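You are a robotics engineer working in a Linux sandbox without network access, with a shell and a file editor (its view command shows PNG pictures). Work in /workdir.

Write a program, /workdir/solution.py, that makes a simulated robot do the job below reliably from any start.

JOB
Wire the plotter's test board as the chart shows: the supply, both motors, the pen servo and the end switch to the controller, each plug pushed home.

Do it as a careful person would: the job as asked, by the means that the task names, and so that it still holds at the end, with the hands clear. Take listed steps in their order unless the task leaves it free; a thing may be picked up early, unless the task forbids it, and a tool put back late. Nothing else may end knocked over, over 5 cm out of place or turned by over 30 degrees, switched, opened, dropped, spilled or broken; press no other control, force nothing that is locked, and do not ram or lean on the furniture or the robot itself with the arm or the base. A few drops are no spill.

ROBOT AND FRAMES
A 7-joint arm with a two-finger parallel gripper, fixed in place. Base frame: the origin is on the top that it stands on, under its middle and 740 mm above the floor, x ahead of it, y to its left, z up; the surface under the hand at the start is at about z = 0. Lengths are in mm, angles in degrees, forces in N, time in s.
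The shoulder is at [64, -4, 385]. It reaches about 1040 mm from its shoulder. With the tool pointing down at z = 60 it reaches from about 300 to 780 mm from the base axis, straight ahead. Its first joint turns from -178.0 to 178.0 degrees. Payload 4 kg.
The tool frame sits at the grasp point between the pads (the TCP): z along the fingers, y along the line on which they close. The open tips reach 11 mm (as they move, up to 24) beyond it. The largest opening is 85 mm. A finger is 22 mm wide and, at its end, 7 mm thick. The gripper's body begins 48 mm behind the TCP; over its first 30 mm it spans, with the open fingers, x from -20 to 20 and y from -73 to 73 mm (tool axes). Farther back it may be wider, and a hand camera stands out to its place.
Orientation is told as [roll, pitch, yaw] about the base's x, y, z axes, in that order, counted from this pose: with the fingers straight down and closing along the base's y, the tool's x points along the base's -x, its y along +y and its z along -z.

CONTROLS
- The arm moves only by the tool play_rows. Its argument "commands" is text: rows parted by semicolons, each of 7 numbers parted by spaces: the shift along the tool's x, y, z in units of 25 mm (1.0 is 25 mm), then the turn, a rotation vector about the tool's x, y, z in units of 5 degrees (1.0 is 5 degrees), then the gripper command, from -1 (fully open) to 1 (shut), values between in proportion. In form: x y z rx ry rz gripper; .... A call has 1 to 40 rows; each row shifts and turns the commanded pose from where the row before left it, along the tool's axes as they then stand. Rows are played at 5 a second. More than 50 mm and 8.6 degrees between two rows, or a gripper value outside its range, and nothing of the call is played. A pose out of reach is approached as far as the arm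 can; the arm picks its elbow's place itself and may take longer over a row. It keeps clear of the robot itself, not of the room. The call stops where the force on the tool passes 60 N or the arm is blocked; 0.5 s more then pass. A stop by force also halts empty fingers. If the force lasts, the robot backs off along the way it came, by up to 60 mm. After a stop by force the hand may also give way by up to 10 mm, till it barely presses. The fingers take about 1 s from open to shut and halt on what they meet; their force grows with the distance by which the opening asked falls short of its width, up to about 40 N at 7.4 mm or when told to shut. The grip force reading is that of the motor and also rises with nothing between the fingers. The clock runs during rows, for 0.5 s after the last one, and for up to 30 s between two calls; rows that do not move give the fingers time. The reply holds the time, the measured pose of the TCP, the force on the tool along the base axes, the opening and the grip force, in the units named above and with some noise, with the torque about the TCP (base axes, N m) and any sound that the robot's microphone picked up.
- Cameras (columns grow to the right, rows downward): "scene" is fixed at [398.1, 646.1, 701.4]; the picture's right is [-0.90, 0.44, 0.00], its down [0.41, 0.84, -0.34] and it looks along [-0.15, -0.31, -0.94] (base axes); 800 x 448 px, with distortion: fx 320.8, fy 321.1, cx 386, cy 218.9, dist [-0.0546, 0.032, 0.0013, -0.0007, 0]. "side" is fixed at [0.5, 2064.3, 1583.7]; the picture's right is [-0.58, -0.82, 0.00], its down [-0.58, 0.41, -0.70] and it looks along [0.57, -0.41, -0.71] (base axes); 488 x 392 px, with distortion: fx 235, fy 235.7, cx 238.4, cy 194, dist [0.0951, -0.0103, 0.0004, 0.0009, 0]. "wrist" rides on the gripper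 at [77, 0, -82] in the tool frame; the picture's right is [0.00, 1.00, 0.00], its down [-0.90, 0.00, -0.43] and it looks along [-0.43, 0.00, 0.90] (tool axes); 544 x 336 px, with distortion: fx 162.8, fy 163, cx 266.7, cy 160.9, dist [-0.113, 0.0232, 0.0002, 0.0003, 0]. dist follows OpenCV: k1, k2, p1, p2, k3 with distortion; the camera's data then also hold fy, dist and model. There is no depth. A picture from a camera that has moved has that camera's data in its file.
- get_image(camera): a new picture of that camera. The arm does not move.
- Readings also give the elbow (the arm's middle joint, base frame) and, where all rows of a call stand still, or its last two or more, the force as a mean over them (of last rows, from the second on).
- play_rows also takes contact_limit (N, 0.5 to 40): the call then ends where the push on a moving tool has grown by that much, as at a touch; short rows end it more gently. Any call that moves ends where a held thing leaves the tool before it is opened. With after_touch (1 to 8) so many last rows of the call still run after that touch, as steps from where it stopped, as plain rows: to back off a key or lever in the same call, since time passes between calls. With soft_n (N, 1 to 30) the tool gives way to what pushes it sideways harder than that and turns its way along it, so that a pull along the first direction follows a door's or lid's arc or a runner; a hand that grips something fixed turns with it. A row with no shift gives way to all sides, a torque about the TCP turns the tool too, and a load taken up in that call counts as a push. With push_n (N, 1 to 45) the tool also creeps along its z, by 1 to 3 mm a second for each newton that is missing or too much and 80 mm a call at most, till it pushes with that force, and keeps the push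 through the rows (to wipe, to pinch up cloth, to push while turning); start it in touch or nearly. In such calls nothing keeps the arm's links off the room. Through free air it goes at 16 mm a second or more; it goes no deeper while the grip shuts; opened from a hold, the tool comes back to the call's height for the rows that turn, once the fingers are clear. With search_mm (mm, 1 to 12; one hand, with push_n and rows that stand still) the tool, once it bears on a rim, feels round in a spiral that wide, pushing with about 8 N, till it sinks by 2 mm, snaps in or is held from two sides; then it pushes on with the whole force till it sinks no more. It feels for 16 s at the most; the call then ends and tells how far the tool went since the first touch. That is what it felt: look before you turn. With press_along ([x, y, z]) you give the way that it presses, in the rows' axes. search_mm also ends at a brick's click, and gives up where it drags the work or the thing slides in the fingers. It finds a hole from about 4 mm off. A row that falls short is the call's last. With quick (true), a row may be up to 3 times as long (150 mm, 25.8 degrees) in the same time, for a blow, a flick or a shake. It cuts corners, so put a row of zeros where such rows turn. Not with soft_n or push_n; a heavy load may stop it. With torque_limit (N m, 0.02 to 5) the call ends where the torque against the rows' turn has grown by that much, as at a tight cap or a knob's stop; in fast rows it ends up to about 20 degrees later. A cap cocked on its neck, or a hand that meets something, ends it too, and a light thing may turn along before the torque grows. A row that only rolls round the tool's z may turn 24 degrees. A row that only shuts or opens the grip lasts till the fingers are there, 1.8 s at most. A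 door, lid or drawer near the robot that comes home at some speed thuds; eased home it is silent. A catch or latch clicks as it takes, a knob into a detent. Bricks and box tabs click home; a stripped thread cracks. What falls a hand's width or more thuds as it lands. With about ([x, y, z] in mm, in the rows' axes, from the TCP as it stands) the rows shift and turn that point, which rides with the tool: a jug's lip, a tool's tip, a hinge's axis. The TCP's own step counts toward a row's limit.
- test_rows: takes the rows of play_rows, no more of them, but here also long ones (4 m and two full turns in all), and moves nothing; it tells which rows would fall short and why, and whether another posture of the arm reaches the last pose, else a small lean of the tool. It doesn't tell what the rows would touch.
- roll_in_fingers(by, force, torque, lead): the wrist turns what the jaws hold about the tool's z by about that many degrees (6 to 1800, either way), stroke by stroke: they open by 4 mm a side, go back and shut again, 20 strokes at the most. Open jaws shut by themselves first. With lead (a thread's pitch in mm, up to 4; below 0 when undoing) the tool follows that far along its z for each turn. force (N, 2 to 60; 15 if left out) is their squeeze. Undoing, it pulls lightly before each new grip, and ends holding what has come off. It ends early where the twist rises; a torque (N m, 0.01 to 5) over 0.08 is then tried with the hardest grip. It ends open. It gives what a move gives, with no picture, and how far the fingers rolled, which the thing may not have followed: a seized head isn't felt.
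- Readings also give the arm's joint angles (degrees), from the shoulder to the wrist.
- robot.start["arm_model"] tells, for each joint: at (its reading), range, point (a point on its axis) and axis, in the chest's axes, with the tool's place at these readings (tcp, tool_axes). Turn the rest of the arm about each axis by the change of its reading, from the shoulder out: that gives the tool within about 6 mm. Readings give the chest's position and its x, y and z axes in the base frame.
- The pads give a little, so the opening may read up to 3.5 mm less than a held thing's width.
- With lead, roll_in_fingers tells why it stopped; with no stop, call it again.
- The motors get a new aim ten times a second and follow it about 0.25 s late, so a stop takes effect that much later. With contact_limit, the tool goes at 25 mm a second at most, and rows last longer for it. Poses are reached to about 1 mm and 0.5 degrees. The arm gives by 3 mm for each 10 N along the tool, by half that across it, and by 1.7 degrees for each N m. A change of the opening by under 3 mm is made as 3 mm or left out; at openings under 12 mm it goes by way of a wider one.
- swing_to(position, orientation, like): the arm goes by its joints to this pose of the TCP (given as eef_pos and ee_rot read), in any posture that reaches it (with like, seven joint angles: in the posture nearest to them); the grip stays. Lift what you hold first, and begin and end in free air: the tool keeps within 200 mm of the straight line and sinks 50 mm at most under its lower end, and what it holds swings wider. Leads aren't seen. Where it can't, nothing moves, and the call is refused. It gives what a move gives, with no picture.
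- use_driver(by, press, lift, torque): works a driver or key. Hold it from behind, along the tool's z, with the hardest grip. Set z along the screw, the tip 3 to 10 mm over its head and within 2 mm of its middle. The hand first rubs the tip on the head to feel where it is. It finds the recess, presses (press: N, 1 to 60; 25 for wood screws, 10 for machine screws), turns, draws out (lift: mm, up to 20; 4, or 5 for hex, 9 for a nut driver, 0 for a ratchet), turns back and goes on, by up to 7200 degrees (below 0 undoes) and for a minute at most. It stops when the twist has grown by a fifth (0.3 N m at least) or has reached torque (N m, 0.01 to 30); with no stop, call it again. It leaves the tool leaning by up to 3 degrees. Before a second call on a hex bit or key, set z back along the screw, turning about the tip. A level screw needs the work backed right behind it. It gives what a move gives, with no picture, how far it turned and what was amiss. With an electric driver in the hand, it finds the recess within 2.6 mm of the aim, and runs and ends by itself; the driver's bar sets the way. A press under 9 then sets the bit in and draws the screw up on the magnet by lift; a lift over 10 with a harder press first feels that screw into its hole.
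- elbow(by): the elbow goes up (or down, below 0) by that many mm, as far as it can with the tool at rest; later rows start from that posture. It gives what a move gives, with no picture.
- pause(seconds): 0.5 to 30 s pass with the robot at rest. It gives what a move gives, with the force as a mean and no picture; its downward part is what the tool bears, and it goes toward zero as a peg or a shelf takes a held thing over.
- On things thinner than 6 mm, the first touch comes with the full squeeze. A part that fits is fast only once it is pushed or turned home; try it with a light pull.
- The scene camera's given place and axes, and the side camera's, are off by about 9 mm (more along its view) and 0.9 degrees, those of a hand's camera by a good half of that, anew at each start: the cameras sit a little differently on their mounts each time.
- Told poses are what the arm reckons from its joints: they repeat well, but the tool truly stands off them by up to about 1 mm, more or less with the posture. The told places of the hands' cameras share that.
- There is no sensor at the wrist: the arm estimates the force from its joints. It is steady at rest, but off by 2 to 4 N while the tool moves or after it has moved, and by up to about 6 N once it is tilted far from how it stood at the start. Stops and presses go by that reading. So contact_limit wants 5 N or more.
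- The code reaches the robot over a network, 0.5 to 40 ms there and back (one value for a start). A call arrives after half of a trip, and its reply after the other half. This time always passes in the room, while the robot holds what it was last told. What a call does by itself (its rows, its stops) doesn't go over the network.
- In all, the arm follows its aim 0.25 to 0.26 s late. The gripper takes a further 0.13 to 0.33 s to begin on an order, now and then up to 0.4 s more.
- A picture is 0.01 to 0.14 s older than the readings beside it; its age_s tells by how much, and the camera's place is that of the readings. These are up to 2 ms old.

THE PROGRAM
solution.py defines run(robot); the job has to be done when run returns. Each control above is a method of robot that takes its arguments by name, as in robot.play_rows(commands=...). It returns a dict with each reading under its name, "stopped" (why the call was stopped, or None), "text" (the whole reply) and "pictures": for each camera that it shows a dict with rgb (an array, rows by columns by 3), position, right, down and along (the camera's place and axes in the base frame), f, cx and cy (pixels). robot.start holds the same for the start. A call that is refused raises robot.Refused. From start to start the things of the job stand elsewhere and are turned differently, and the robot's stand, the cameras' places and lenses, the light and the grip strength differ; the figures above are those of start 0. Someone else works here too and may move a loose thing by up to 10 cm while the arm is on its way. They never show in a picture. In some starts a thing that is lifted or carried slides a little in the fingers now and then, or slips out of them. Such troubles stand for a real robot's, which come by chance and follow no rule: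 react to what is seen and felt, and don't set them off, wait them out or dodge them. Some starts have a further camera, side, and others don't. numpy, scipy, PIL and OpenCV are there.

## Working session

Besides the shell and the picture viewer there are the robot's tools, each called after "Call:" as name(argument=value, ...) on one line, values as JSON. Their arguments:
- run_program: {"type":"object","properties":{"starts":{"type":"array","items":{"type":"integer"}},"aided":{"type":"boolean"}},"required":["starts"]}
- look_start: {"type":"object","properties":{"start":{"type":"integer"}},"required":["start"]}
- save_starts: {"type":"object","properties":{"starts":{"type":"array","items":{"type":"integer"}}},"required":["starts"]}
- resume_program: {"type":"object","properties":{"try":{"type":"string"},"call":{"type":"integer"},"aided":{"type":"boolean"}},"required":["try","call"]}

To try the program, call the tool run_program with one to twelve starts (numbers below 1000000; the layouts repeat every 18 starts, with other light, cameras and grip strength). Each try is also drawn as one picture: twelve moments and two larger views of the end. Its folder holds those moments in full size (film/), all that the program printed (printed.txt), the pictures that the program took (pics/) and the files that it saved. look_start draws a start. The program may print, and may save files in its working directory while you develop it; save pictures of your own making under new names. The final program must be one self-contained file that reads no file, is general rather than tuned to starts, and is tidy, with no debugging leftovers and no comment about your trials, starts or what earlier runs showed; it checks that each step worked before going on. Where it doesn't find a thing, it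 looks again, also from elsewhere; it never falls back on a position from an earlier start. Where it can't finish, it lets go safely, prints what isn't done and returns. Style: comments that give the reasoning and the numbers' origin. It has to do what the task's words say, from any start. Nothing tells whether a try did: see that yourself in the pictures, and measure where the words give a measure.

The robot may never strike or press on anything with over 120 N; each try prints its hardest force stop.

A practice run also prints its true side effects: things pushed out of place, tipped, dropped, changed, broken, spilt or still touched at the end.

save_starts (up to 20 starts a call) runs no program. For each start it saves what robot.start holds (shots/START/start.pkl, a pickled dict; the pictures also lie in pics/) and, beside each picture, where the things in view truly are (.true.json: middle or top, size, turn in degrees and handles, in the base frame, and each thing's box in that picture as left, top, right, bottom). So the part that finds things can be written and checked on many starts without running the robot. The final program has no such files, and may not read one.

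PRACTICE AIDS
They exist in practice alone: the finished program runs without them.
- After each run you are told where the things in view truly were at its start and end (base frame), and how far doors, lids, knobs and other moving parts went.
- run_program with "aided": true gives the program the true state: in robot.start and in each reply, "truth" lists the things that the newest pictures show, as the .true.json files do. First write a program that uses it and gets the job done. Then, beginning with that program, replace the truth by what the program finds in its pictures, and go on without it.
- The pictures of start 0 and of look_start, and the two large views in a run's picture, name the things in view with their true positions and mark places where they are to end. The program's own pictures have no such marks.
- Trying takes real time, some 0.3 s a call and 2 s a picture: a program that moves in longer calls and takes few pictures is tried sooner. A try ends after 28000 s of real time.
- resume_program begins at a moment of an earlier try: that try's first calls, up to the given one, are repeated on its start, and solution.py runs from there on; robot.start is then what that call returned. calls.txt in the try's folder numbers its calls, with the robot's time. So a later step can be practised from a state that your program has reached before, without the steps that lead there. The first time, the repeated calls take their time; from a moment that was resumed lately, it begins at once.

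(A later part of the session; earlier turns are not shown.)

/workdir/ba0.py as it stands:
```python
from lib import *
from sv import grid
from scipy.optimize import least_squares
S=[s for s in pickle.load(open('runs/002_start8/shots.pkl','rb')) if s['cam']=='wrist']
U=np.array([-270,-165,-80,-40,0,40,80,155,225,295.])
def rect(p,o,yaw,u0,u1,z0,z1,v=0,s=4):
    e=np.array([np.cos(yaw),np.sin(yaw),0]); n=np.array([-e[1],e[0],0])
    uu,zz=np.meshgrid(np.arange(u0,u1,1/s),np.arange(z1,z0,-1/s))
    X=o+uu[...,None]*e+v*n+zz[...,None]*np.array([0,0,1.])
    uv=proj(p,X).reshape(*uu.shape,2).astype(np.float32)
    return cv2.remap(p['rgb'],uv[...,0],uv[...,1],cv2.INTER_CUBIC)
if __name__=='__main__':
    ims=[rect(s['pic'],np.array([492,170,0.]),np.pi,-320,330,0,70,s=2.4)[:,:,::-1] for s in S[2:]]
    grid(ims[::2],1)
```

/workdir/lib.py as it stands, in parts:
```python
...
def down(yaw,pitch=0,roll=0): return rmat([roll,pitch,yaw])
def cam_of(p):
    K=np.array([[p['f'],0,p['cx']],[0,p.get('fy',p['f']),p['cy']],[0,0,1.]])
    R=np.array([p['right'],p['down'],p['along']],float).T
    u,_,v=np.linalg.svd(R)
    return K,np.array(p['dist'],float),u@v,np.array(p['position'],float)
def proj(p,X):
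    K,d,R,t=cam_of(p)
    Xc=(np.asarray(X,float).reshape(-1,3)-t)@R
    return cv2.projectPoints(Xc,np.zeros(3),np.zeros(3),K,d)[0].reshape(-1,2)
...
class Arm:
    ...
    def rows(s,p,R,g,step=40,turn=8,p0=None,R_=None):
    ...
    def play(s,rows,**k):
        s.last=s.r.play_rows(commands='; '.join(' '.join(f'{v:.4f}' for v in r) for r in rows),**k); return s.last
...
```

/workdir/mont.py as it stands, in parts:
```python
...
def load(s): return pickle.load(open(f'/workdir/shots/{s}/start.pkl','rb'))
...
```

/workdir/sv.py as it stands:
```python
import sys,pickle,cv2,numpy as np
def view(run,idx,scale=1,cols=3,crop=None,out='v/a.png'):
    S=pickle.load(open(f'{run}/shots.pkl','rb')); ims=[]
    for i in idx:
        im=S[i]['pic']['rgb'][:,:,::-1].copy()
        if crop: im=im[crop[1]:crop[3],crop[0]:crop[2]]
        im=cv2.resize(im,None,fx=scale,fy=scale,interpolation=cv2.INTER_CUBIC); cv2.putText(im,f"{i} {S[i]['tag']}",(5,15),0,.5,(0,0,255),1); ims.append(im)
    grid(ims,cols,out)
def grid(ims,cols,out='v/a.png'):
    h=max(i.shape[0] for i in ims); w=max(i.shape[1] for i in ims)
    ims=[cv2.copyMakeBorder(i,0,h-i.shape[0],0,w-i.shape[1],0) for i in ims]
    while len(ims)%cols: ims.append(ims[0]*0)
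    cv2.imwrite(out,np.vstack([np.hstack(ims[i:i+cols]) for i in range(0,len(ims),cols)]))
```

View /workdir/v/a.png

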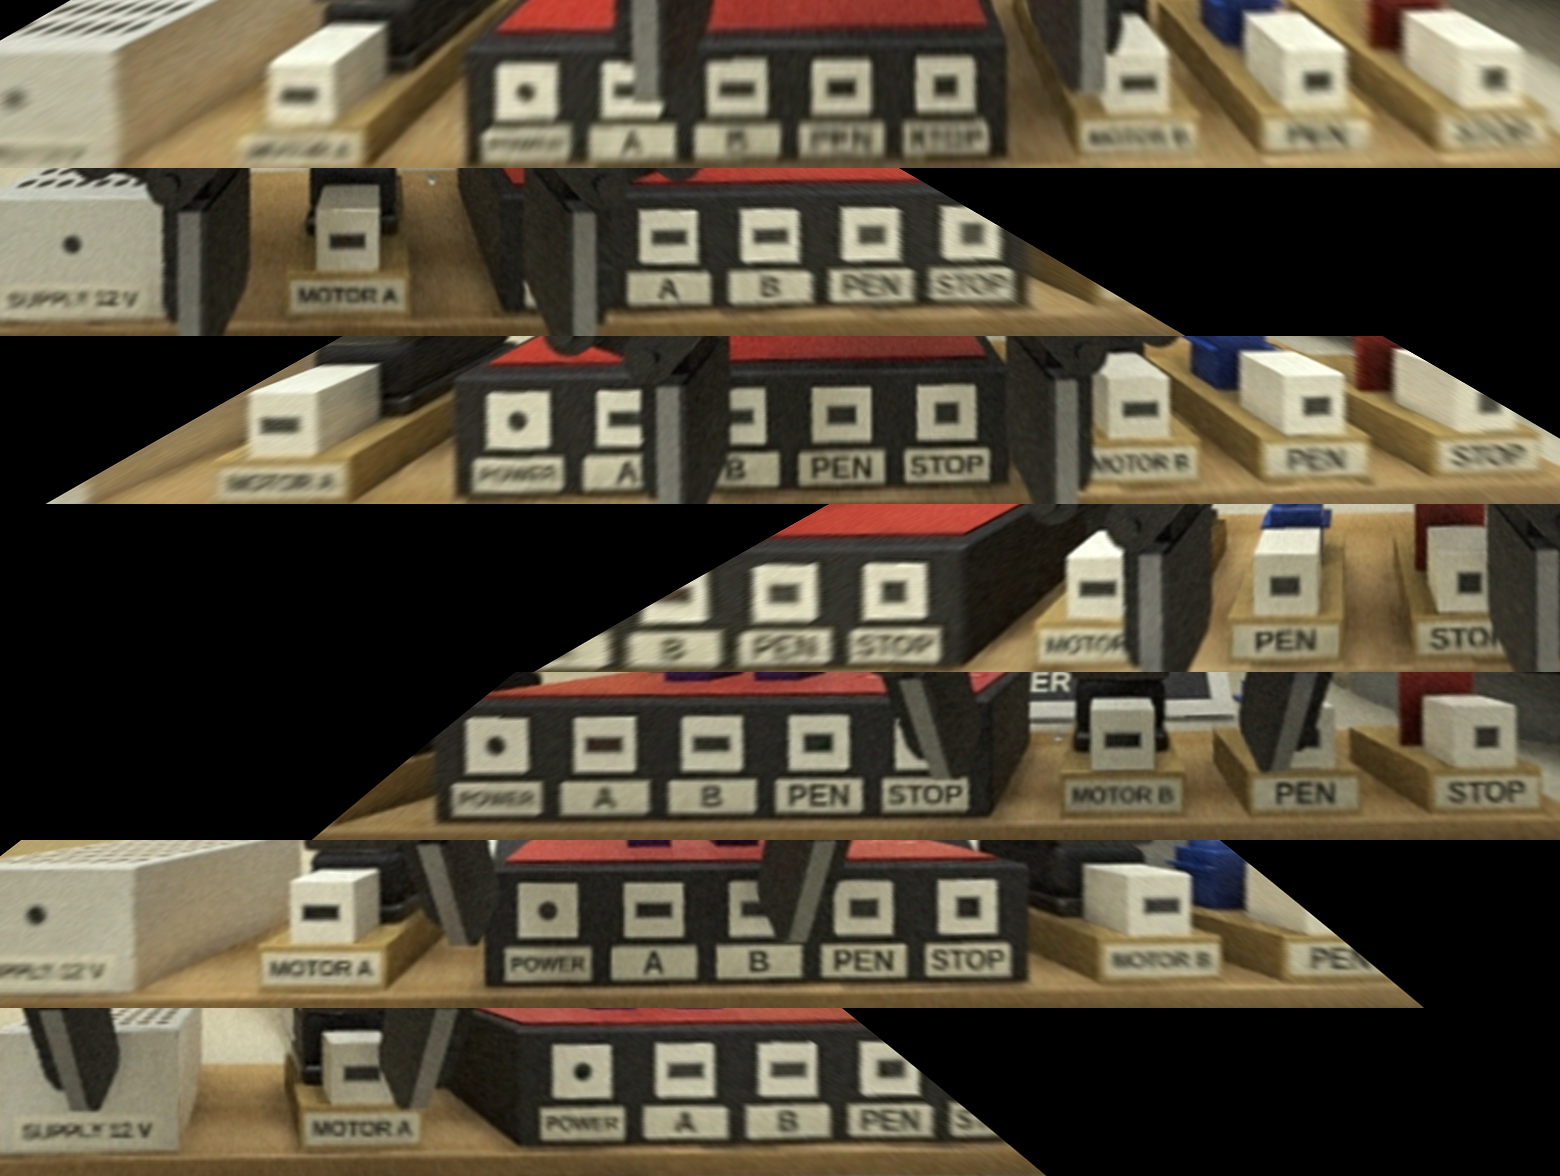

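```bash
cd /workdir; cat > ba1.py <<'E'
from lib import *
from ba0 import rect
from sv import grid
from scipy.optimize import least_squares
from scipy.spatial.transform import Rotation as Rot
S=[s for s in pickle.load(open('runs/002_start8/shots.pkl','rb')) if s['cam']=='wrist']
W=np.array([7,14,14,0,0,0]); HW=[7,14,7,14,14,12,9.5,14,12,9.5]; HH=[7,7.5,7,7.5,7.5,8,9,7.5,8,9]
U=np.array([-270,-165,-80,-40,0,40,80,155,225,295.])
def corr(p,c):
    K,d,R,t=cam_of(p); R2=R@Rot.from_rotvec(c[3:6]/1000).as_matrix(); q=dict(p)
    q['position']=t+R@c[:3]; q['right'],q['down'],q['along']=R2.T; return q
def find(p,X,yaw,i,rad):
    s=4
    K,d,R,t=cam_of(p); Xc=(X-t)@R
    if Xc[2]<20 or abs(Xc[0]/Xc[2])>1.5 or abs(Xc[1]/Xc[2])>1: return None
    w,h=HW[i]/2,HH[i]/2; m=4
    g=rect(p,X,yaw,-w-m-rad,w+m+rad+.01,-h-m-rad-.01,h+m+rad,s=s).astype(np.float32).mean(2)
    uu,zz=np.meshgrid(np.arange(-w-m,w+m+.01,1/s),np.arange(h+m,-h-m-.01,-1/s))
    T=((np.abs(uu)>w)|(np.abs(zz)>h)) if i not in (0,2) else np.hypot(uu,zz)>w+.3
    T=cv2.GaussianBlur(T.astype(np.float32),(0,0),3)
    r=cv2.matchTemplate(g,T,cv2.TM_CCOEFF_NORMED); y,x=np.unravel_index(r.argmax(),r.shape)
    if r.max()<.85 or min(x,y)<1 or x>=r.shape[1]-1 or y>=r.shape[0]-1: return None
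    dx=.5*(r[y,x-1]-r[y,x+1])/(r[y,x-1]-2*r[y,x]+r[y,x+1]); dy=.5*(r[y-1,x]-r[y+1,x])/(r[y-1,x]-2*r[y,x]+r[y+1,x])
    e=np.array([np.cos(yaw),np.sin(yaw),0])
    return proj(p,X+e*((x+dx)/s-rad)+np.array([0,0,rad-(y+dy)/s]))[0],r.max()
X=np.c_[492-U,np.full(10,176.),np.full(10,43.)]; c=np.zeros(6)
for it,rad in enumerate((14,8,4,3)):
    obs=[]
    for k,s in enumerate(S):
        if k<1: continue
        for i in range(10):
            f=find(corr(s['pic'],c),X[i],np.pi,i,rad)
            if f: obs.append((k,i,f[0],f[1]))
    def res(x):
        P=x[6:].reshape(10,3); Q=[corr(s['pic'],x[:6]) for s in S]
        return np.r_[np.concatenate([proj(Q[k],P[i])[0]-uv for k,i,uv,_ in obs]),x[:3]/50,x[3:6]/100]
    r=least_squares(res,np.r_[c,X.ravel()],loss='soft_l1',f_scale=.5); c=r.x[:6]; X=r.x[6:].reshape(10,3)
    print(len(obs),np.median(np.abs(r.fun)),r.fun.std(),c.round(2))
print(X.round(2)); print(np.diff(X[:,0]).round(2))
E=r.fun[:-6].reshape(-1,2)
for k in range(len(S)): print(k,[(o[1],*e.round(1).tolist()) for o,e in zip(obs,E) if o[0]==k])
pickle.dump((c,X),open('ba8.pkl','wb'))
E
python3 ba1.py
```

```text
53 0.1750485791398546 0.39965460138491177 [-61.92  -3.71   3.68   0.67   0.69  12.16]
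70 0.21176696552177532 0.4775080240350467 [-21.79  -3.57   2.82   1.72  -0.09  12.07]
70 0.21246151959729787 0.4773305854348998 [-21.84  -3.58   2.82   1.72  -0.09  12.07]
70 0.21285746891629742 0.47724965882559184 [-21.87  -3.58   2.82   1.72  -0.09  12.06]
[[748.64 181.91  43.17]
 [643.54 182.23  42.47]
 [558.35 182.75  41.9 ]
 [518.19 182.71  42.13]
 [478.24 182.45  42.18]
 [438.02 182.42  42.06]
 [397.44 182.45  41.55]
 [322.35 182.21  41.53]
 [251.87 182.12  41.32]
 [182.14 182.75  41.59]]
[-105.1   -85.19  -40.16  -39.95  -40.22  -40.58  -75.1   -70.47  -69.73]
0 []
1 [(0, 0.0, 0.3), (1, 0.0, 0.0), (2, 0.2, -0.3), (3, 0.3, -0.1), (4, 0.4, -0.0), (5, 0.3, -0.0), (6, 0.1, -0.1), (7, 0.2, 0.1), (8, 0.1, 0.3), (9, 0.1, 0.0)]
2 [(1, -0.0, -0.1), (2, -0.2, -0.5), (4, 0.0, -0.1), (5, -0.1, -0.0), (6, -0.4, -0.2), (7, -0.3, 0.1), (8, -0.2, 0.3), (9, -0.1, 0.2)]
3 [(0, -0.2, 1.2), (2, -0.7, 0.5)]
4 [(0, 0.3, -0.7), (1, -0.2, -1.4), (3, -0.4, -1.8), (4, -0.2, -1.4), (5, 0.1, -1.4)]
5 [(1, 0.7, 0.8), (2, 0.7, 0.0), (3, 0.5, 0.3), (6, 0.5, 0.1), (7, 0.9, 0.2)]
6 [(2, -0.8, -0.0), (5, 0.1, -0.1), (6, 0.0, -0.8), (7, 0.1, -0.9), (8, -0.1, -1.1)]
7 [(3, -0.1, 0.5), (4, 0.1, 0.7), (5, -0.2, 0.7), (7, -0.4, 0.3), (9, 0.2, -0.1)]
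8 [(6, -0.1, 0.5), (8, 0.2, 0.4)]
9 [(6, 0.1, 0.2), (7, 0.3, 0.0), (8, -0.0, -0.3)]
10 [(3, -0.4, -0.6), (4, -0.1, -0.3), (5, -0.2, -0.3), (7, -0.0, -0.4), (9, -0.1, 0.0)]
11 [(2, 0.2, -0.4), (3, 0.4, -0.1), (5, 0.3, 0.1), (6, -0.1, -0.3), (7, 0.0, -0.0), (8, 0.0, 0.0)]
12 [(1, -0.8, 1.0), (2, -0.1, 0.5), (3, -0.0, 1.0), (5, 0.2, 1.3), (6, -0.1, 0.9), (7, -0.4, 1.2)]
13 [(0, -0.1, -0.4), (1, 0.2, -0.7), (3, -0.4, -0.4), (4, -0.4, -0.0), (5, -0.5, -0.0)]
14 [(2, 0.6, -0.2), (3, 0.2, 0.1), (4, 0.4, 0.4)]
```

```bash
cd /workdir; cat >> lib.py <<'E'
def fmt(r): return f"t={r['time']:.1f} p={r['eef_pos']} rot={r['ee_rot']} F={r['force']} T={r['torque']} w={r['gripper_width']} gf={r['grasp_force']} "+(f"STOP {r['stopped']}" if r['stopped'] else '')+' '.join(l for l in r['text'].split('\n') if not l.startswith(('time:','eef_pos','ee_rot','force:','torque:','gripper_w','grasp_f','joint ang','elbow','chest','joints allow')))
class Arm2(Arm):
    "tracks the commanded pose"
    def __init__(s,robot): super().__init__(robot); s.sync()
    def sync(s): s.cp=s.p; s.cR=s.R
    def go(s,p=None,R=None,g=None,step=40,hold=0,turn=8,**k):
        if g is not None: s.g=g
        p=s.cp if p is None else np.array(p,float); R=s.cR if R is None else R
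        r=s.play(s.rows(p,R,s.g,step,turn,p0=s.cp,R_=s.cR)+[[0]*6+[s.g]]*hold,**k); s.cp=p; s.cR=R
        if r['stopped']: s.sync()
        return r
    def pause(s,t=.5): s.last=s.r.pause(seconds=t); return s.last
    def shot(s,cam='wrist',tag=''):
        d=super().shot(cam,tag); d['state']={k:v for k,v in s.last.items() if k!='pictures'}; pickle.dump(s.shots,open('shots.pkl','wb')); return d
E
cat > solution.py <<'E'
import sys,time; sys.path.insert(0,'/workdir')
from lib import *
def run(robot):
    a=Arm2(robot)
    P=lambda r,t='': print(t,fmt(r))
    P(a.go([500,260,200],down(-90)),'500 260 200'); P(a.pause()); P(a.pause()); a.shot()
    for p,y,pi,ro in (([450,230,80],-90,0,0),([450,230,80],-50,0,0),([500,230,80],-130,0,0),([550,230,80],-90,-25,0),([350,230,80],-90,-25,0),([600,230,80],-70,0,20),([300,230,80],-120,0,0),([700,230,80],-90,0,0),([250,230,80],-90,0,0)):
        P(a.go(p,down(y,pi,ro)),f'{p} {y} {pi} {ro}'); P(a.pause()); P(a.pause()); a.shot()
    P(a.go([440,290,60],down(-90),hold=2))
    for g in (-.5,0,.2,.4,.5,.6,.7,1): P(a.go(g=g,hold=4),g); a.shot(tag=f'g{g}')
    P(a.go([440,290,0],contact_limit=6,step=2),'touch'); P(a.pause())
    P(a.go(a.p+[0,0,10],g=.3,hold=4))
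    P(a.go([440,290,0],contact_limit=6,step=2),'touch'); P(a.pause())
    P(a.go(a.p+[0,0,10],g=.62,hold=4))
    P(a.go([440,290,0],contact_limit=6,step=2),'touch'); P(a.pause())
    P(a.go([508,250,70],down(167+90),g=.2,hold=2)); a.shot(tag='above')
    P(a.go([508+1.3,246+6,25.5],hold=2)); a.shot(tag='at')
    P(a.go(g=1,hold=4)); a.shot(tag='grip')
    P(a.go([508,250,70],hold=2)); a.shot(tag='lift')
    P(a.go([412,230,61],down(-90),hold=2)); a.shot(tag='front'); a.shot('scene')
E
```

```text
(no output)
```

Call:
run_program(starts=[8])

```text
start 8: the program ran to its end; ended at 85 s after 76 calls; force stops 0; side effects: tb green lead b is still touched; picture: runs/003_start8/film.png
truly, at the start (base frame, mm): black lead middle [299.0, 375.0, 3.0]; black plug middle [375.0, 305.0, 7.0], turned -153.0 degrees; black plug middle [327.0, 264.0, 7.0], turned -156.0 degrees; red lead middle [728.0, 403.0, 3.0]; red plug middle [776.0, 300.0, 7.0], turned -164.0 degrees; red plug middle [725.0, 304.0, 7.0], turned -163.0 degrees; blue lead middle [262.0, 378.0, 5.0]; blue plug middle [268.0, 272.0, 7.0], turned 166.0 degrees; blue plug middle [213.0, 282.0, 7.0], turned 167.0 degrees; orange lead middle [639.0, 340.0, 3.0]; orange plug middle [664.0, 237.0, 7.0], turned 180.0 degrees; orange plug middle [603.0, 237.0, 7.0], turned 175.0 degrees; green lead middle [559.0, 341.0, 3.0]; green plug middle [566.0, 233.0, 7.0], turned 167.0 degrees; green plug middle [508.0, 246.0, 7.0], turned 167.0 degrees; wiring chart middle [463.0, -50.0, 133.0], turned -179.0 degrees
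truly, at the end (base frame, mm): black lead middle [299.0, 375.0, 3.0]; black plug middle [375.0, 305.0, 7.0], turned -153.0 degrees; black plug middle [327.0, 264.0, 7.0], turned -156.0 degrees; red lead middle [728.0, 403.0, 3.0]; red plug middle [776.0, 300.0, 7.0], turned -164.0 degrees; red plug middle [725.0, 304.0, 7.0], turned -163.0 degrees; blue lead middle [262.0, 378.0, 5.0]; blue plug middle [268.0, 272.0, 7.0], turned 166.0 degrees; blue plug middle [213.0, 282.0, 7.0], turned 167.0 degrees; orange lead middle [639.0, 340.0, 3.0]; orange plug middle [664.0, 237.0, 7.0], turned 180.0 degrees; orange plug middle [603.0, 237.0, 7.0], turned 175.0 degrees; green lead middle [473.0, 324.0, 13.0]; green plug middle [566.0, 231.0, 7.0], turned -154.0 degrees; green plug middle [411.0, 224.0, 42.0], turned 179.0 degrees; wiring chart middle [463.0, -50.0, 133.0], turned -179.0 degrees
s asked; the commanded pose now lies on the row's line, as far along as the tool gotstopped in row 21: the force on the tool changed by as much as was asked; the commanded pose now lies on the row's line, as far along as the tool got
 t=66.5 p=[440.2, 290.5, 24.4] rot=[-0.1, 0.1, -89.9] F=[0.1, 0.6, 0.2] T=[0.1, -0.18, -0.16] w=0.0 gf=17.7 mean force: [0.07, 0.66, 0.36]
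 t=68.0 p=[440.2, 290.5, 34.7] rot=[-0.1, 0.1, -89.9] F=[-0.5, 0.0, 0.5] T=[0.25, -0.21, -0.38] w=29.9 gf=0.0 mean force: [-0.52, 0.07, 0.43]
touch t=70.3 p=[440.6, 290.7, 24.3] rot=[-0.1, 0.1, -89.9] F=[-0.8, 0.3, 0.0] T=[0.27, -0.19, 0.06] w=29.9 gf=0.0 STOP stopped in row 9: the force on the tool changed by as much as was asked; the commanded pose now lies on the row's line, as far along as the tool gotstopped in row 9: the force on the tool changed by as much as was asked; the commanded pose now lies on the row's line, as far along as the tool got
 t=71.3 p=[440.6, 290.7, 24.3] rot=[-0.1, 0.1, -89.9] F=[-0.7, 0.3, -0.5] T=[0.26, -0.17, 0.06] w=29.9 gf=0.0 mean force: [-0.72, 0.36, -0.49]
 t=72.8 p=[440.3, 290.5, 33.9] rot=[-0.1, 0.1, -89.9] F=[-1.2, 1.5, -0.7] T=[0.04, -0.33, -0.18] w=16.0 gf=0.1 mean force: [-1.05, 1.49, -0.56]
touch t=75.0 p=[440.3, 290.6, 24.9] rot=[-0.1, 0.1, -89.9] F=[-1.0, 1.4, -0.3] T=[-0.02, -0.09, 0.02] w=15.6 gf=0.0 STOP stopped in row 8: the force on the tool changed by as much as was asked; the commanded pose now lies on the row's line, as far along as the tool gotstopped in row 8: the force on the tool changed by as much as was asked; the commanded pose now lies on the row's line, as far along as the tool got
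 t=76.0 p=[440.4, 290.5, 24.9] rot=[-0.1, 0.1, -89.9] F=[-0.9, 1.3, -0.7] T=[-0.03, -0.1, 0.02] w=16.0 gf=0.0 mean force: [-0.97, 1.29, -0.63]
 t=77.5 p=[507.8, 249.8, 70.1] rot=[0.0, 0.1, -103.1] F=[-1.5, -0.1, -0.6] T=[0.17, -0.3, -0.22] w=34.0 gf=0.1 mean force: [-1.03, -0.3, -0.58]
 t=78.8 p=[509.0, 251.8, 25.5] rot=[0.0, 0.0, -103.1] F=[-0.1, -0.2, -0.8] T=[0.21, -0.24, -0.04] w=34.0 gf=0.0 mean force: [0.48, 0.13, -1.04]
 t=81.0 p=[508.9, 251.8, 25.5] rot=[0.0, 0.0, -103.1] F=[0.0, -0.2, -0.8] T=[0.22, -0.23, -0.03] w=16.0 gf=22.8 mean force: [0.03, -0.22, -0.82]
 t=82.3 p=[507.4, 249.9, 70.7] rot=[0.0, 0.0, -103.1] F=[-0.9, 1.0, -0.7] T=[0.04, -0.19, -0.49] w=16.0 gf=22.8 mean force: [-1.16, 0.77, -0.59]
 t=84.6 p=[411.7, 230.1, 60.8] rot=[0.1, 0.0, -90.4] F=[-0.1, 0.4, -0.4] T=[0.2, -0.11, -0.15] w=16.0 gf=22.7 mean force: [-0.17, 0.21, -0.43]
```

```bash
cd /workdir; cut -c1-150 runs/003_start8/printed.txt | head -42; python3 -c "
from sv import *
S=pickle.load(open('runs/003_start8/shots.pkl','rb'))
print([(i,s['tag']) for i,s in enumerate(S)])
view('runs/003_start8',[13,17,18,19,20,21,22,22],scale=3,crop=(140,110,400,300),cols=2)
S=pickle.load(open('runs/003_start8/shots.pkl','rb'))
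def c(i,x,y,w=130,h=120,s=6): return cv2.resize(S[i]['pic']['rgb'][y:y+h,x:x+w,::-1],None,fx=s,fy=s,interpolation=cv2.INTER_CUBIC)
grid([c(19,205,140),c(20,205,140),c(21,205,140),c(22,205,140)],2)
"
```

```text
500 260 200 t=3.0 p=[499.9, 259.8, 199.5] rot=[0.0, -0.1, -89.9] F=[-0.5, -0.9, 0.7] T=[0.22, -0.21, -0.33] w=85.2 gf=0.0 
 t=4.0 p=[499.8, 259.8, 199.5] rot=[-0.1, 0.0, -89.8] F=[-0.2, -0.8, -0.1] T=[0.28, -0.16, -0.37] w=85.2 gf=0.0 mean force: [-0.19, -0.79, -0.03]
 t=5.0 p=[499.8, 259.8, 199.6] rot=[-0.1, 0.0, -89.8] F=[-0.2, -0.8, -0.2] T=[0.29, -0.15, -0.35] w=85.2 gf=0.0 mean force: [-0.2, -0.78, -0.09]
[450, 230, 80] -90 0 0 t=6.3 p=[450.2, 230.1, 79.6] rot=[-0.1, 0.0, -89.8] F=[0.8, -0.8, -1.3] T=[0.3, 0.07, -0.14] w=85.2 gf=0.0 
 t=7.3 p=[449.8, 229.6, 79.8] rot=[-0.1, 0.0, -89.8] F=[-0.5, 0.1, -0.3] T=[0.37, -0.18, -0.16] w=85.2 gf=0.1 mean force: [-0.42, 0.07, -0.32]
 t=8.3 p=[449.6, 229.4, 79.9] rot=[-0.1, 0.0, -89.8] F=[-0.4, 0.1, -0.2] T=[0.37, -0.18, -0.16] w=85.2 gf=0.1 mean force: [-0.42, 0.12, -0.2]
[450, 230, 80] -50 0 0 t=9.8 p=[450.3, 229.5, 79.5] rot=[0.1, -0.2, -50.0] F=[-0.3, 0.9, -1.5] T=[0.12, -0.27, -0.24] w=85.2 gf=0.0 
 t=10.8 p=[450.2, 229.6, 79.4] rot=[0.1, -0.2, -50.2] F=[-0.4, 0.4, -1.3] T=[0.22, -0.31, -0.19] w=85.2 gf=0.1 mean force: [-0.37, 0.5, -1.3]
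 t=11.8 p=[450.2, 229.6, 79.4] rot=[0.1, -0.2, -50.2] F=[-0.4, 0.5, -1.3] T=[0.22, -0.33, -0.2] w=85.2 gf=0.1 mean force: [-0.39, 0.46, -1.28]
[500, 230, 80] -130 0 0 t=14.3 p=[500.7, 230.1, 80.2] rot=[-0.3, 0.0, -130.3] F=[-1.2, 0.6, -0.5] T=[0.06, -0.21, -0.32] w=85.2 gf=0.1 
 t=15.3 p=[500.3, 229.9, 80.1] rot=[-0.3, 0.0, -130.1] F=[-1.3, 0.5, -0.5] T=[0.07, -0.21, -0.32] w=85.2 gf=0.1 mean force: [-1.25, 0.55, -0.5]
 t=16.3 p=[500.4, 229.9, 80.1] rot=[-0.3, 0.0, -130.1] F=[-1.3, 0.6, -0.5] T=[0.05, -0.21, -0.33] w=85.2 gf=0.0 mean force: [-1.26, 0.55, -0.51]
[550, 230, 80] -90 -25 0 t=18.1 p=[550.3, 229.7, 80.2] rot=[-0.1, -25.0, -90.2] F=[-1.5, 1.7, -1.1] T=[-0.21, -0.27, -0.43] w=85.2 gf=0.0 
 t=19.1 p=[550.1, 229.8, 80.1] rot=[0.0, -25.0, -90.3] F=[-1.3, 2.1, -1.2] T=[-0.13, -0.31, -0.39] w=85.2 gf=0.0 mean force: [-1.33, 2.06, -1.26]
 t=20.1 p=[550.1, 229.8, 80.1] rot=[0.0, -24.9, -90.3] F=[-1.4, 2.1, -1.2] T=[-0.13, -0.32, -0.4] w=85.2 gf=0.0 mean force: [-1.38, 2.17, -1.23]
[350, 230, 80] -90 -25 0 t=21.8 p=[349.5, 229.9, 79.9] rot=[-0.1, -25.0, -89.8] F=[-1.3, 0.8, -1.2] T=[0.19, -0.19, -0.42] w=85.2 gf=0.1 
 t=22.8 p=[349.8, 230.0, 79.6] rot=[-0.2, -25.0, -89.8] F=[-1.3, 1.0, -1.5] T=[0.19, -0.19, -0.44] w=85.2 gf=0.1 mean force: [-1.34, 0.99, -1.47]
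 t=23.8 p=[349.9, 230.0, 79.7] rot=[-0.2, -25.0, -89.8] F=[-1.4, 1.0, -1.5] T=[0.18, -0.19, -0.42] w=85.2 gf=0.1 mean force: [-1.36, 0.99, -1.46]
[600, 230, 80] -70 0 20 t=26.4 p=[599.6, 230.1, 79.7] rot=[20.1, -0.3, -70.0] F=[0.3, 0.8, 0.4] T=[0.06, -0.15, -0.15] w=85.2 gf=0.1 
 t=27.4 p=[599.5, 230.3, 79.8] rot=[20.1, -0.3, -70.0] F=[0.3, 0.9, 0.3] T=[0.06, -0.15, -0.14] w=85.2 gf=0.0 mean force: [0.3, 0.86, 0.37]
 t=28.4 p=[599.5, 230.3, 79.8] rot=[20.1, -0.3, -70.0] F=[0.3, 0.9, 0.4] T=[0.07, -0.13, -0.16] w=85.2 gf=0.1 mean force: [0.3, 0.85, 0.38]
[300, 230, 80] -120 0 0 t=31.3 p=[299.7, 230.2, 80.1] rot=[-0.1, -0.3, -120.1] F=[-0.7, 0.2, 0.4] T=[0.23, -0.19, -0.1] w=85.2 gf=0.0 
 t=32.3 p=[299.7, 230.2, 80.0] rot=[-0.1, -0.4, -120.1] F=[-0.6, 0.2, 0.3] T=[0.23, -0.17, -0.09] w=85.2 gf=0.1 mean force: [-0.65, 0.21, 0.35]
 t=33.3 p=[299.7, 230.2, 80.1] rot=[-0.1, -0.3, -120.1] F=[-0.7, 0.2, 0.3] T=[0.24, -0.2, -0.08] w=85.2 gf=0.1 mean force: [-0.65, 0.21, 0.33]
[700, 230, 80] -90 0 0 t=36.6 p=[700.1, 230.4, 80.1] rot=[-0.1, 0.1, -89.9] F=[0.6, 0.5, -0.4] T=[0.16, -0.19, -0.08] w=85.2 gf=0.0 
 t=37.6 p=[700.2, 230.7, 80.2] rot=[-0.1, 0.1, -89.9] F=[0.4, 0.2, -0.3] T=[0.26, -0.17, -0.11] w=85.2 gf=0.1 mean force: [0.44, 0.26, -0.3]
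 t=38.6 p=[700.1, 230.7, 80.2] rot=[-0.1, 0.1, -89.9] F=[0.5, 0.3, -0.3] T=[0.25, -0.15, -0.11] w=85.2 gf=0.0 mean force: [0.44, 0.26, -0.3]
[250, 230, 80] -90 0 0 t=41.8 p=[250.2, 230.7, 80.6] rot=[0.0, 0.2, -89.9] F=[-1.0, 0.5, -1.2] T=[0.23, -0.36, -0.1] w=85.2 gf=0.0 
 t=42.8 p=[250.2, 230.7, 80.7] rot=[-0.1, 0.2, -89.9] F=[-1.0, 0.6, -1.1] T=[0.22, -0.35, -0.1] w=85.2 gf=0.0 mean force: [-1.0, 0.6, -1.14]
 t=43.8 p=[250.2, 230.7, 80.7] rot=[-0.1, 0.2, -89.9] F=[-1.0, 0.6, -1.2] T=[0.22, -0.36, -0.1] w=85.2 gf=0.1 mean force: [-1.0, 0.6, -1.14]
 t=45.9 p=[440.3, 290.2, 60.4] rot=[-0.1, 0.1, -89.9] F=[0.1, 1.1, -0.3] T=[-0.01, 0.02, -0.24] w=85.2 gf=0.1 mean force: [-0.09, 0.75, -0.42]
-0.5 t=47.8 p=[440.3, 290.2, 60.3] rot=[-0.1, 0.1, -89.9] F=[0.2, 1.2, -0.4] T=[-0.03, 0.03, -0.24] w=64.4 gf=0.1 mean force: [0.24, 1.12, -0.39]
0 t=50.0 p=[440.3, 290.2, 60.3] rot=[-0.1, 0.1, -89.9] F=[0.2, 1.1, -0.3] T=[-0.02, 0.03, -0.23] w=42.3 gf=0.0 mean force: [0.24, 1.11, -0.36]
0.2 t=51.7 p=[440.3, 290.2, 60.3] rot=[-0.1, 0.1, -89.9] F=[0.3, 1.1, -0.4] T=[-0.01, 0.03, -0.23] w=34.0 gf=0.1 mean force: [0.25, 1.11, -0.37]
0.4 t=53.6 p=[440.3, 290.2, 60.3] rot=[-0.1, 0.1, -89.9] F=[0.2, 1.1, -0.3] T=[-0.01, 0.02, -0.22] w=25.2 gf=0.1 mean force: [0.27, 1.08, -0.37]
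0.5 t=55.2 p=[440.3, 290.2, 60.4] rot=[-0.1, 0.1, -89.9] F=[0.3, 1.0, -0.3] T=[0.0, 0.04, -0.23] w=21.2 gf=0.2 mean force: [0.26, 1.08, -0.36]
0.6 t=57.1 p=[440.3, 290.2, 60.3] rot=[-0.1, 0.1, -89.9] F=[0.2, 1.1, -0.4] T=[-0.01, 0.03, -0.24] w=17.2 gf=0.2 mean force: [0.24, 1.09, -0.36]
0.7 t=58.9 p=[440.3, 290.2, 60.4] rot=[-0.1, 0.1, -89.9] F=[0.2, 1.0, -0.3] T=[0.0, 0.02, -0.24] w=13.3 gf=0.1 mean force: [0.23, 1.09, -0.36]
1 t=60.8 p=[440.3, 290.3, 60.4] rot=[-0.1, 0.1, -89.9] F=[0.2, 1.1, -0.4] T=[-0.01, 0.04, -0.23] w=0.0 gf=17.9 mean force: [0.22, 1.09, -0.36]
touch t=65.5 p=[440.2, 290.5, 24.4] rot=[-0.1, 0.1, -89.9] F=[0.0, 0.8, 0.6] T=[0.1, -0.18, -0.15] w=0.0 gf=18.5 STOP stopped in row 21: the force on 
 t=66.5 p=[440.2, 290.5, 24.4] rot=[-0.1, 0.1, -89.9] F=[0.1, 0.6, 0.2] T=[0.1, -0.18, -0.16] w=0.0 gf=17.7 mean force: [0.07, 0.66, 0.36]
 t=68.0 p=[440.2, 290.5, 34.7] rot=[-0.1, 0.1, -89.9] F=[-0.5, 0.0, 0.5] T=[0.25, -0.21, -0.38] w=29.9 gf=0.0 mean force: [-0.52, 0.07, 0.43]
[(0, ''), (1, ''), (2, ''), (3, ''), (4, ''), (5, ''), (6, ''), (7, ''), (8, ''), (9, ''), (10, 'g-0.5'), (11, 'g0'), (12, 'g0.2'), (13, 'g0.4'), (14, 'g0.5'), (15, 'g0.6'), (16, 'g0.7'), (17, 'g1'), (18, 'above'), (19, 'at'), (20, 'grip'), (21, 'lift'), (22, 'front'), (23, '')]
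```

View /workdir/v/a.png

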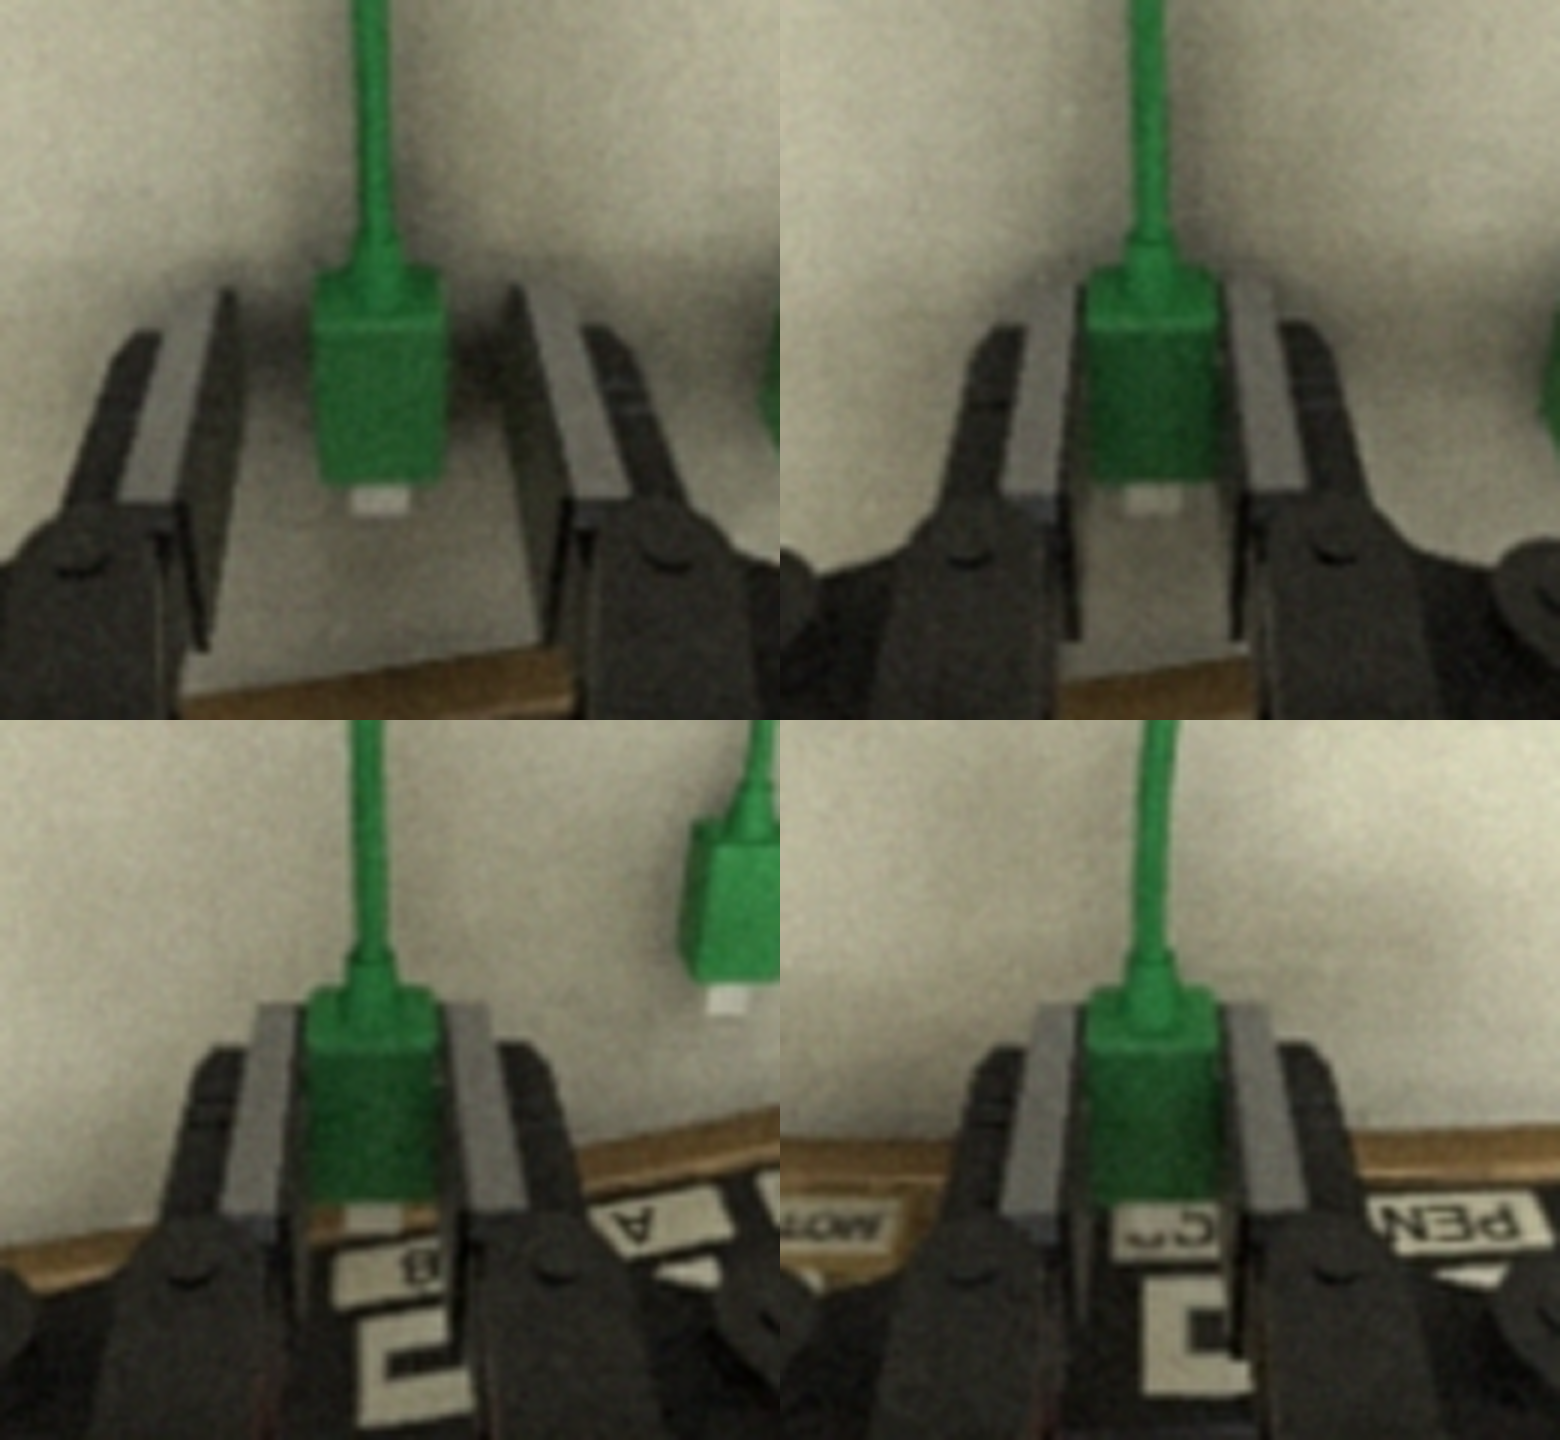

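```bash
cd /workdir; sed -i "s#runs/002_start8/shots.pkl','rb')) if s\['cam'\]=='wrist'\]#runs/003_start8/shots.pkl','rb')) if s['cam']=='wrist'][:11]#; s/if k<1: continue/pass/; s/X=np.c_\[492-U,np.full(10,176.),np.full(10,43.)\]; c=np.zeros(6)/X=np.c_[498-U,np.full(10,182.),np.full(10,42.)]; c=np.array([0,-3.5,2.8,0,0,12.])/" ba1.py; python3 ba1.py
```

```text
59 0.1148819127802625 0.15487277176134825 [ 0.47 -3.14  1.89  1.9  -0.52 11.44]
59 0.11689272349637747 0.15499609720146765 [ 0.46 -3.14  1.88  1.94 -0.52 11.44]
59 0.11663173041479524 0.1550133524283939 [ 0.46 -3.14  1.89  1.93 -0.52 11.44]
59 0.11684620932685164 0.15502158123976648 [ 0.46 -3.14  1.89  1.93 -0.52 11.44]
[[770.54 183.13  43.48]
 [665.18 182.85  43.28]
 [580.13 183.07  43.32]
 [540.14 183.01  43.14]
 [500.21 182.96  43.06]
 [460.04 183.07  43.09]
 [419.98 183.2   43.14]
 [345.13 182.92  42.8 ]
 [274.73 183.16  42.75]
 [204.73 183.18  42.79]]
[-105.36  -85.04  -40.    -39.93  -40.17  -40.06  -74.85  -70.4   -70.  ]
0 [(0, -0.0, 0.0), (1, 0.0, 0.2), (2, 0.1, 0.0), (3, 0.2, 0.1), (4, 0.2, 0.2), (5, 0.2, 0.2), (6, 0.2, 0.1), (7, 0.3, 0.2), (8, 0.1, 0.0), (9, 0.1, 0.1)]
1 [(1, 0.3, 0.0), (2, 0.2, -0.1), (5, 0.1, -0.2), (6, 0.1, -0.2), (8, -0.1, -0.2)]
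2 [(2, 0.1, -0.0), (3, 0.2, -0.0), (4, 0.2, -0.0), (5, 0.1, -0.1), (7, -0.1, -0.1)]
3 [(1, -0.2, -0.2), (2, -0.1, -0.2), (4, 0.0, -0.3), (5, -0.1, -0.3), (6, 0.1, -0.4), (7, 0.2, -0.3)]
4 [(0, 0.0, -0.0), (1, -0.2, 0.1), (2, -0.2, 0.1), (3, -0.2, 0.1), (4, -0.1, -0.0), (5, -0.3, 0.1), (6, -0.4, 0.1), (7, -0.2, 0.1)]
5 [(2, -0.2, 0.0), (3, -0.1, -0.1), (4, -0.1, -0.1), (5, -0.2, -0.1), (7, 0.1, -0.0), (9, -0.3, -0.0)]
6 [(1, 0.2, 0.2), (2, 0.1, 0.2), (4, -0.2, 0.2)]
7 [(5, 0.2, 0.2), (6, 0.1, 0.2), (8, 0.1, 0.0), (9, 0.4, -0.0)]
8 [(1, 0.1, 0.0), (2, 0.0, 0.1), (3, 0.1, -0.0), (4, 0.0, 0.1)]
9 [(5, 0.0, 0.3), (6, -0.1, 0.3), (8, -0.1, 0.1), (9, 0.0, 0.1)]
10 [(1, -0.1, -0.1), (5, -0.0, -0.2), (6, -0.1, -0.1), (9, -0.1, -0.2)]
```

```bash
cd /workdir; cat > solution.py <<'E'
import sys,time; sys.path.insert(0,'/workdir')
from lib import *
def run(robot):
    a=Arm2(robot); a.g=1
    def P(r,t=''):
        f=r.get('mean force',r['force'])
        print(t,r['eef_pos'],r['ee_rot'],f,r['torque'],r['gripper_width'],r['stopped'] or '',{k:v for k,v in r.items() if k not in ('stopped', 'text', 'time', 'eef_pos', 'ee_rot', 'force', 'torque', 'gripper_width', 'grasp_force', 'joint angles', 'elbow', "joints allow a turn about the tool's z of", 'chest position', 'chest axes', 'pictures','mean force')} or '')
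    for dx,dz in ((4,0),(2.5,0),(0,2.5),(1.5,0),(0,0)):
        P(a.go([420+dx,212,61.5+dz],down(-90),hold=3),f'--- {dx} {dz}')
        if dx==0 and dz==0: a.shot(tag='pre')
        for y in np.arange(207,192,-1.5):
            r=a.go([420+dx,y,61.5+dz],hold=2); P(r,y)
            if r['force'][1]>(14 if dx or dz else 25): break
        a.shot(tag=f'{dx} {dz}')
        for y in np.arange(y+2,208,2):
            r=a.go([420+dx,y,61.5+dz],hold=2); P(r,y)
            if r['force'][1]<-20: return
E
```

```text
(no output)
```

Call:
resume_program(try="runs/003_start8", call=74)

```text
start 8: the program ran to its end; ended at 170 s after 82 calls; force stops 0; side effects: tb green lead b is still touched; picture: runs/004_start8/film.png
truly, at the start (base frame, mm): black lead middle [299.0, 375.0, 3.0]; black plug middle [375.0, 305.0, 7.0], turned -153.0 degrees; black plug middle [327.0, 264.0, 7.0], turned -156.0 degrees; red lead middle [728.0, 403.0, 3.0]; red plug middle [776.0, 300.0, 7.0], turned -164.0 degrees; red plug middle [725.0, 304.0, 7.0], turned -163.0 degrees; blue lead middle [262.0, 378.0, 5.0]; blue plug middle [268.0, 272.0, 7.0], turned 166.0 degrees; blue plug middle [213.0, 282.0, 7.0], turned 167.0 degrees; orange lead middle [639.0, 340.0, 3.0]; orange plug middle [664.0, 237.0, 7.0], turned 180.0 degrees; orange plug middle [603.0, 237.0, 7.0], turned 175.0 degrees; green lead middle [559.0, 341.0, 3.0]; green plug middle [566.0, 233.0, 7.0], turned 167.0 degrees; green plug middle [508.0, 246.0, 7.0], turned 167.0 degrees; wiring chart middle [463.0, -50.0, 133.0], turned -179.0 degrees
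truly, at the end (base frame, mm): black lead middle [299.0, 375.0, 3.0]; black plug middle [375.0, 305.0, 7.0], turned -153.0 degrees; black plug middle [327.0, 264.0, 7.0], turned -156.0 degrees; red lead middle [728.0, 403.0, 3.0]; red plug middle [776.0, 300.0, 7.0], turned -164.0 degrees; red plug middle [725.0, 304.0, 7.0], turned -163.0 degrees; blue lead middle [262.0, 378.0, 5.0]; blue plug middle [268.0, 272.0, 7.0], turned 166.0 degrees; blue plug middle [213.0, 282.0, 7.0], turned 167.0 degrees; orange lead middle [639.0, 340.0, 3.0]; orange plug middle [664.0, 237.0, 7.0], turned 180.0 degrees; orange plug middle [603.0, 237.0, 7.0], turned 175.0 degrees; green lead middle [466.0, 310.0, 13.0]; green plug middle [565.0, 231.0, 7.0], turned -148.0 degrees; green plug middle [418.0, 201.0, 42.0], turned -180.0 degrees; wiring chart middle [463.0, -50.0, 133.0], turned -179.0 degrees
, 201.9, 61.3] [0.0, 0.7, -89.5] [-1.61, 11.12, -1.9] [0.4, -0.21, -0.33] 16.0  
193.5 [420.6, 201.5, 61.3] [0.1, 0.9, -89.4] [-1.5, 12.84, -1.83] [0.4, -0.03, -0.41] 16.0  
195.5 [420.6, 201.6, 61.2] [0.0, 0.7, -89.5] [-0.92, 10.65, -1.81] [0.38, -0.04, -0.41] 16.0  
197.5 [420.7, 201.6, 61.1] [-0.1, 0.4, -89.6] [-2.16, 7.92, -1.02] [0.31, -0.04, -0.52] 16.0  
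199.5 [420.8, 201.7, 61.1] [-0.1, 0.2, -89.7] [-1.93, 5.02, -0.46] [0.23, -0.04, -0.51] 16.0  
201.5 [420.8, 201.8, 61.0] [-0.2, 0.0, -89.8] [-1.71, 2.21, 0.08] [0.17, -0.04, -0.51] 16.0  
203.5 [420.9, 202.8, 60.9] [-0.2, -0.2, -89.9] [-1.82, 0.23, 0.56] [0.19, 0.05, -0.39] 16.0  
205.5 [420.9, 205.4, 60.8] [-0.2, -0.1, -89.9] [-2.06, 0.97, -0.06] [0.12, -0.16, -0.31] 16.0  
207.5 [421.2, 207.0, 60.9] [0.0, -0.1, -89.8] [-0.63, 0.04, -0.1] [0.31, -0.33, -0.13] 16.0  
--- 0 0 [419.9, 211.8, 60.6] [-0.1, -0.1, -89.8] [0.5, 0.67, -0.33] [0.02, -0.1, -0.25] 16.0  
207.0 [420.2, 206.9, 60.7] [0.1, 0.0, -89.8] [1.31, 0.49, -0.94] [0.28, -0.09, -0.23] 16.0  
205.5 [420.5, 205.9, 60.9] [0.0, 0.0, -89.8] [1.2, 0.78, -1.49] [0.37, -0.01, -0.16] 16.0  
204.0 [420.4, 205.4, 60.7] [0.1, 0.1, -89.7] [1.85, 2.59, -1.78] [0.36, -0.02, -0.18] 16.0  
202.5 [420.6, 204.3, 61.0] [0.1, 0.2, -89.7] [2.14, 4.16, -2.3] [0.43, 0.12, -0.2] 16.0  
201.0 [420.6, 203.9, 61.1] [0.1, 0.3, -89.6] [1.79, 6.39, -2.97] [0.55, 0.1, -0.21] 16.0  
199.5 [420.8, 203.5, 61.0] [0.1, 0.4, -89.6] [1.74, 7.73, -3.24] [0.56, 0.1, -0.23] 16.0  
198.0 [420.7, 203.3, 61.0] [0.1, 0.6, -89.5] [1.52, 9.11, -3.48] [0.6, 0.13, -0.24] 16.0  
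196.5 [420.4, 202.5, 61.2] [0.1, 0.6, -89.5] [1.43, 9.42, -3.45] [0.62, 0.05, -0.22] 16.0  
195.0 [420.4, 202.0, 61.3] [0.2, 0.8, -89.4] [0.92, 11.92, -3.72] [0.64, 0.02, -0.19] 16.0  
193.5 [420.5, 201.6, 61.0] [0.2, 0.9, -89.4] [0.88, 13.72, -4.22] [0.59, 0.07, -0.16] 16.0  
195.5 [420.5, 201.7, 61.0] [0.2, 0.7, -89.5] [1.42, 11.51, -4.21] [0.55, 0.04, -0.15] 16.0  
197.5 [420.6, 201.8, 60.9] [0.1, 0.5, -89.6] [1.88, 8.85, -3.83] [0.5, 0.06, -0.14] 16.0  
199.5 [420.6, 201.8, 60.8] [0.1, 0.3, -89.6] [2.24, 6.27, -3.38] [0.44, 0.03, -0.13] 16.0  
201.5 [420.6, 201.9, 60.7] [0.1, 0.1, -89.7] [2.53, 3.63, -2.89] [0.36, 0.03, -0.13] 16.0  
203.5 [420.7, 202.3, 60.6] [0.0, -0.1, -89.8] [2.51, 1.48, -2.34] [0.22, -0.02, -0.14] 16.0  
205.5 [420.5, 205.4, 60.9] [0.1, -0.1, -89.8] [2.27, 0.61, -1.73] [0.21, -0.39, -0.2] 16.0  
207.5 [419.2, 207.2, 60.6] [-0.1, -0.1, -89.9] [-0.38, 0.28, 0.0] [0.24, -0.27, -0.26] 16.0
```

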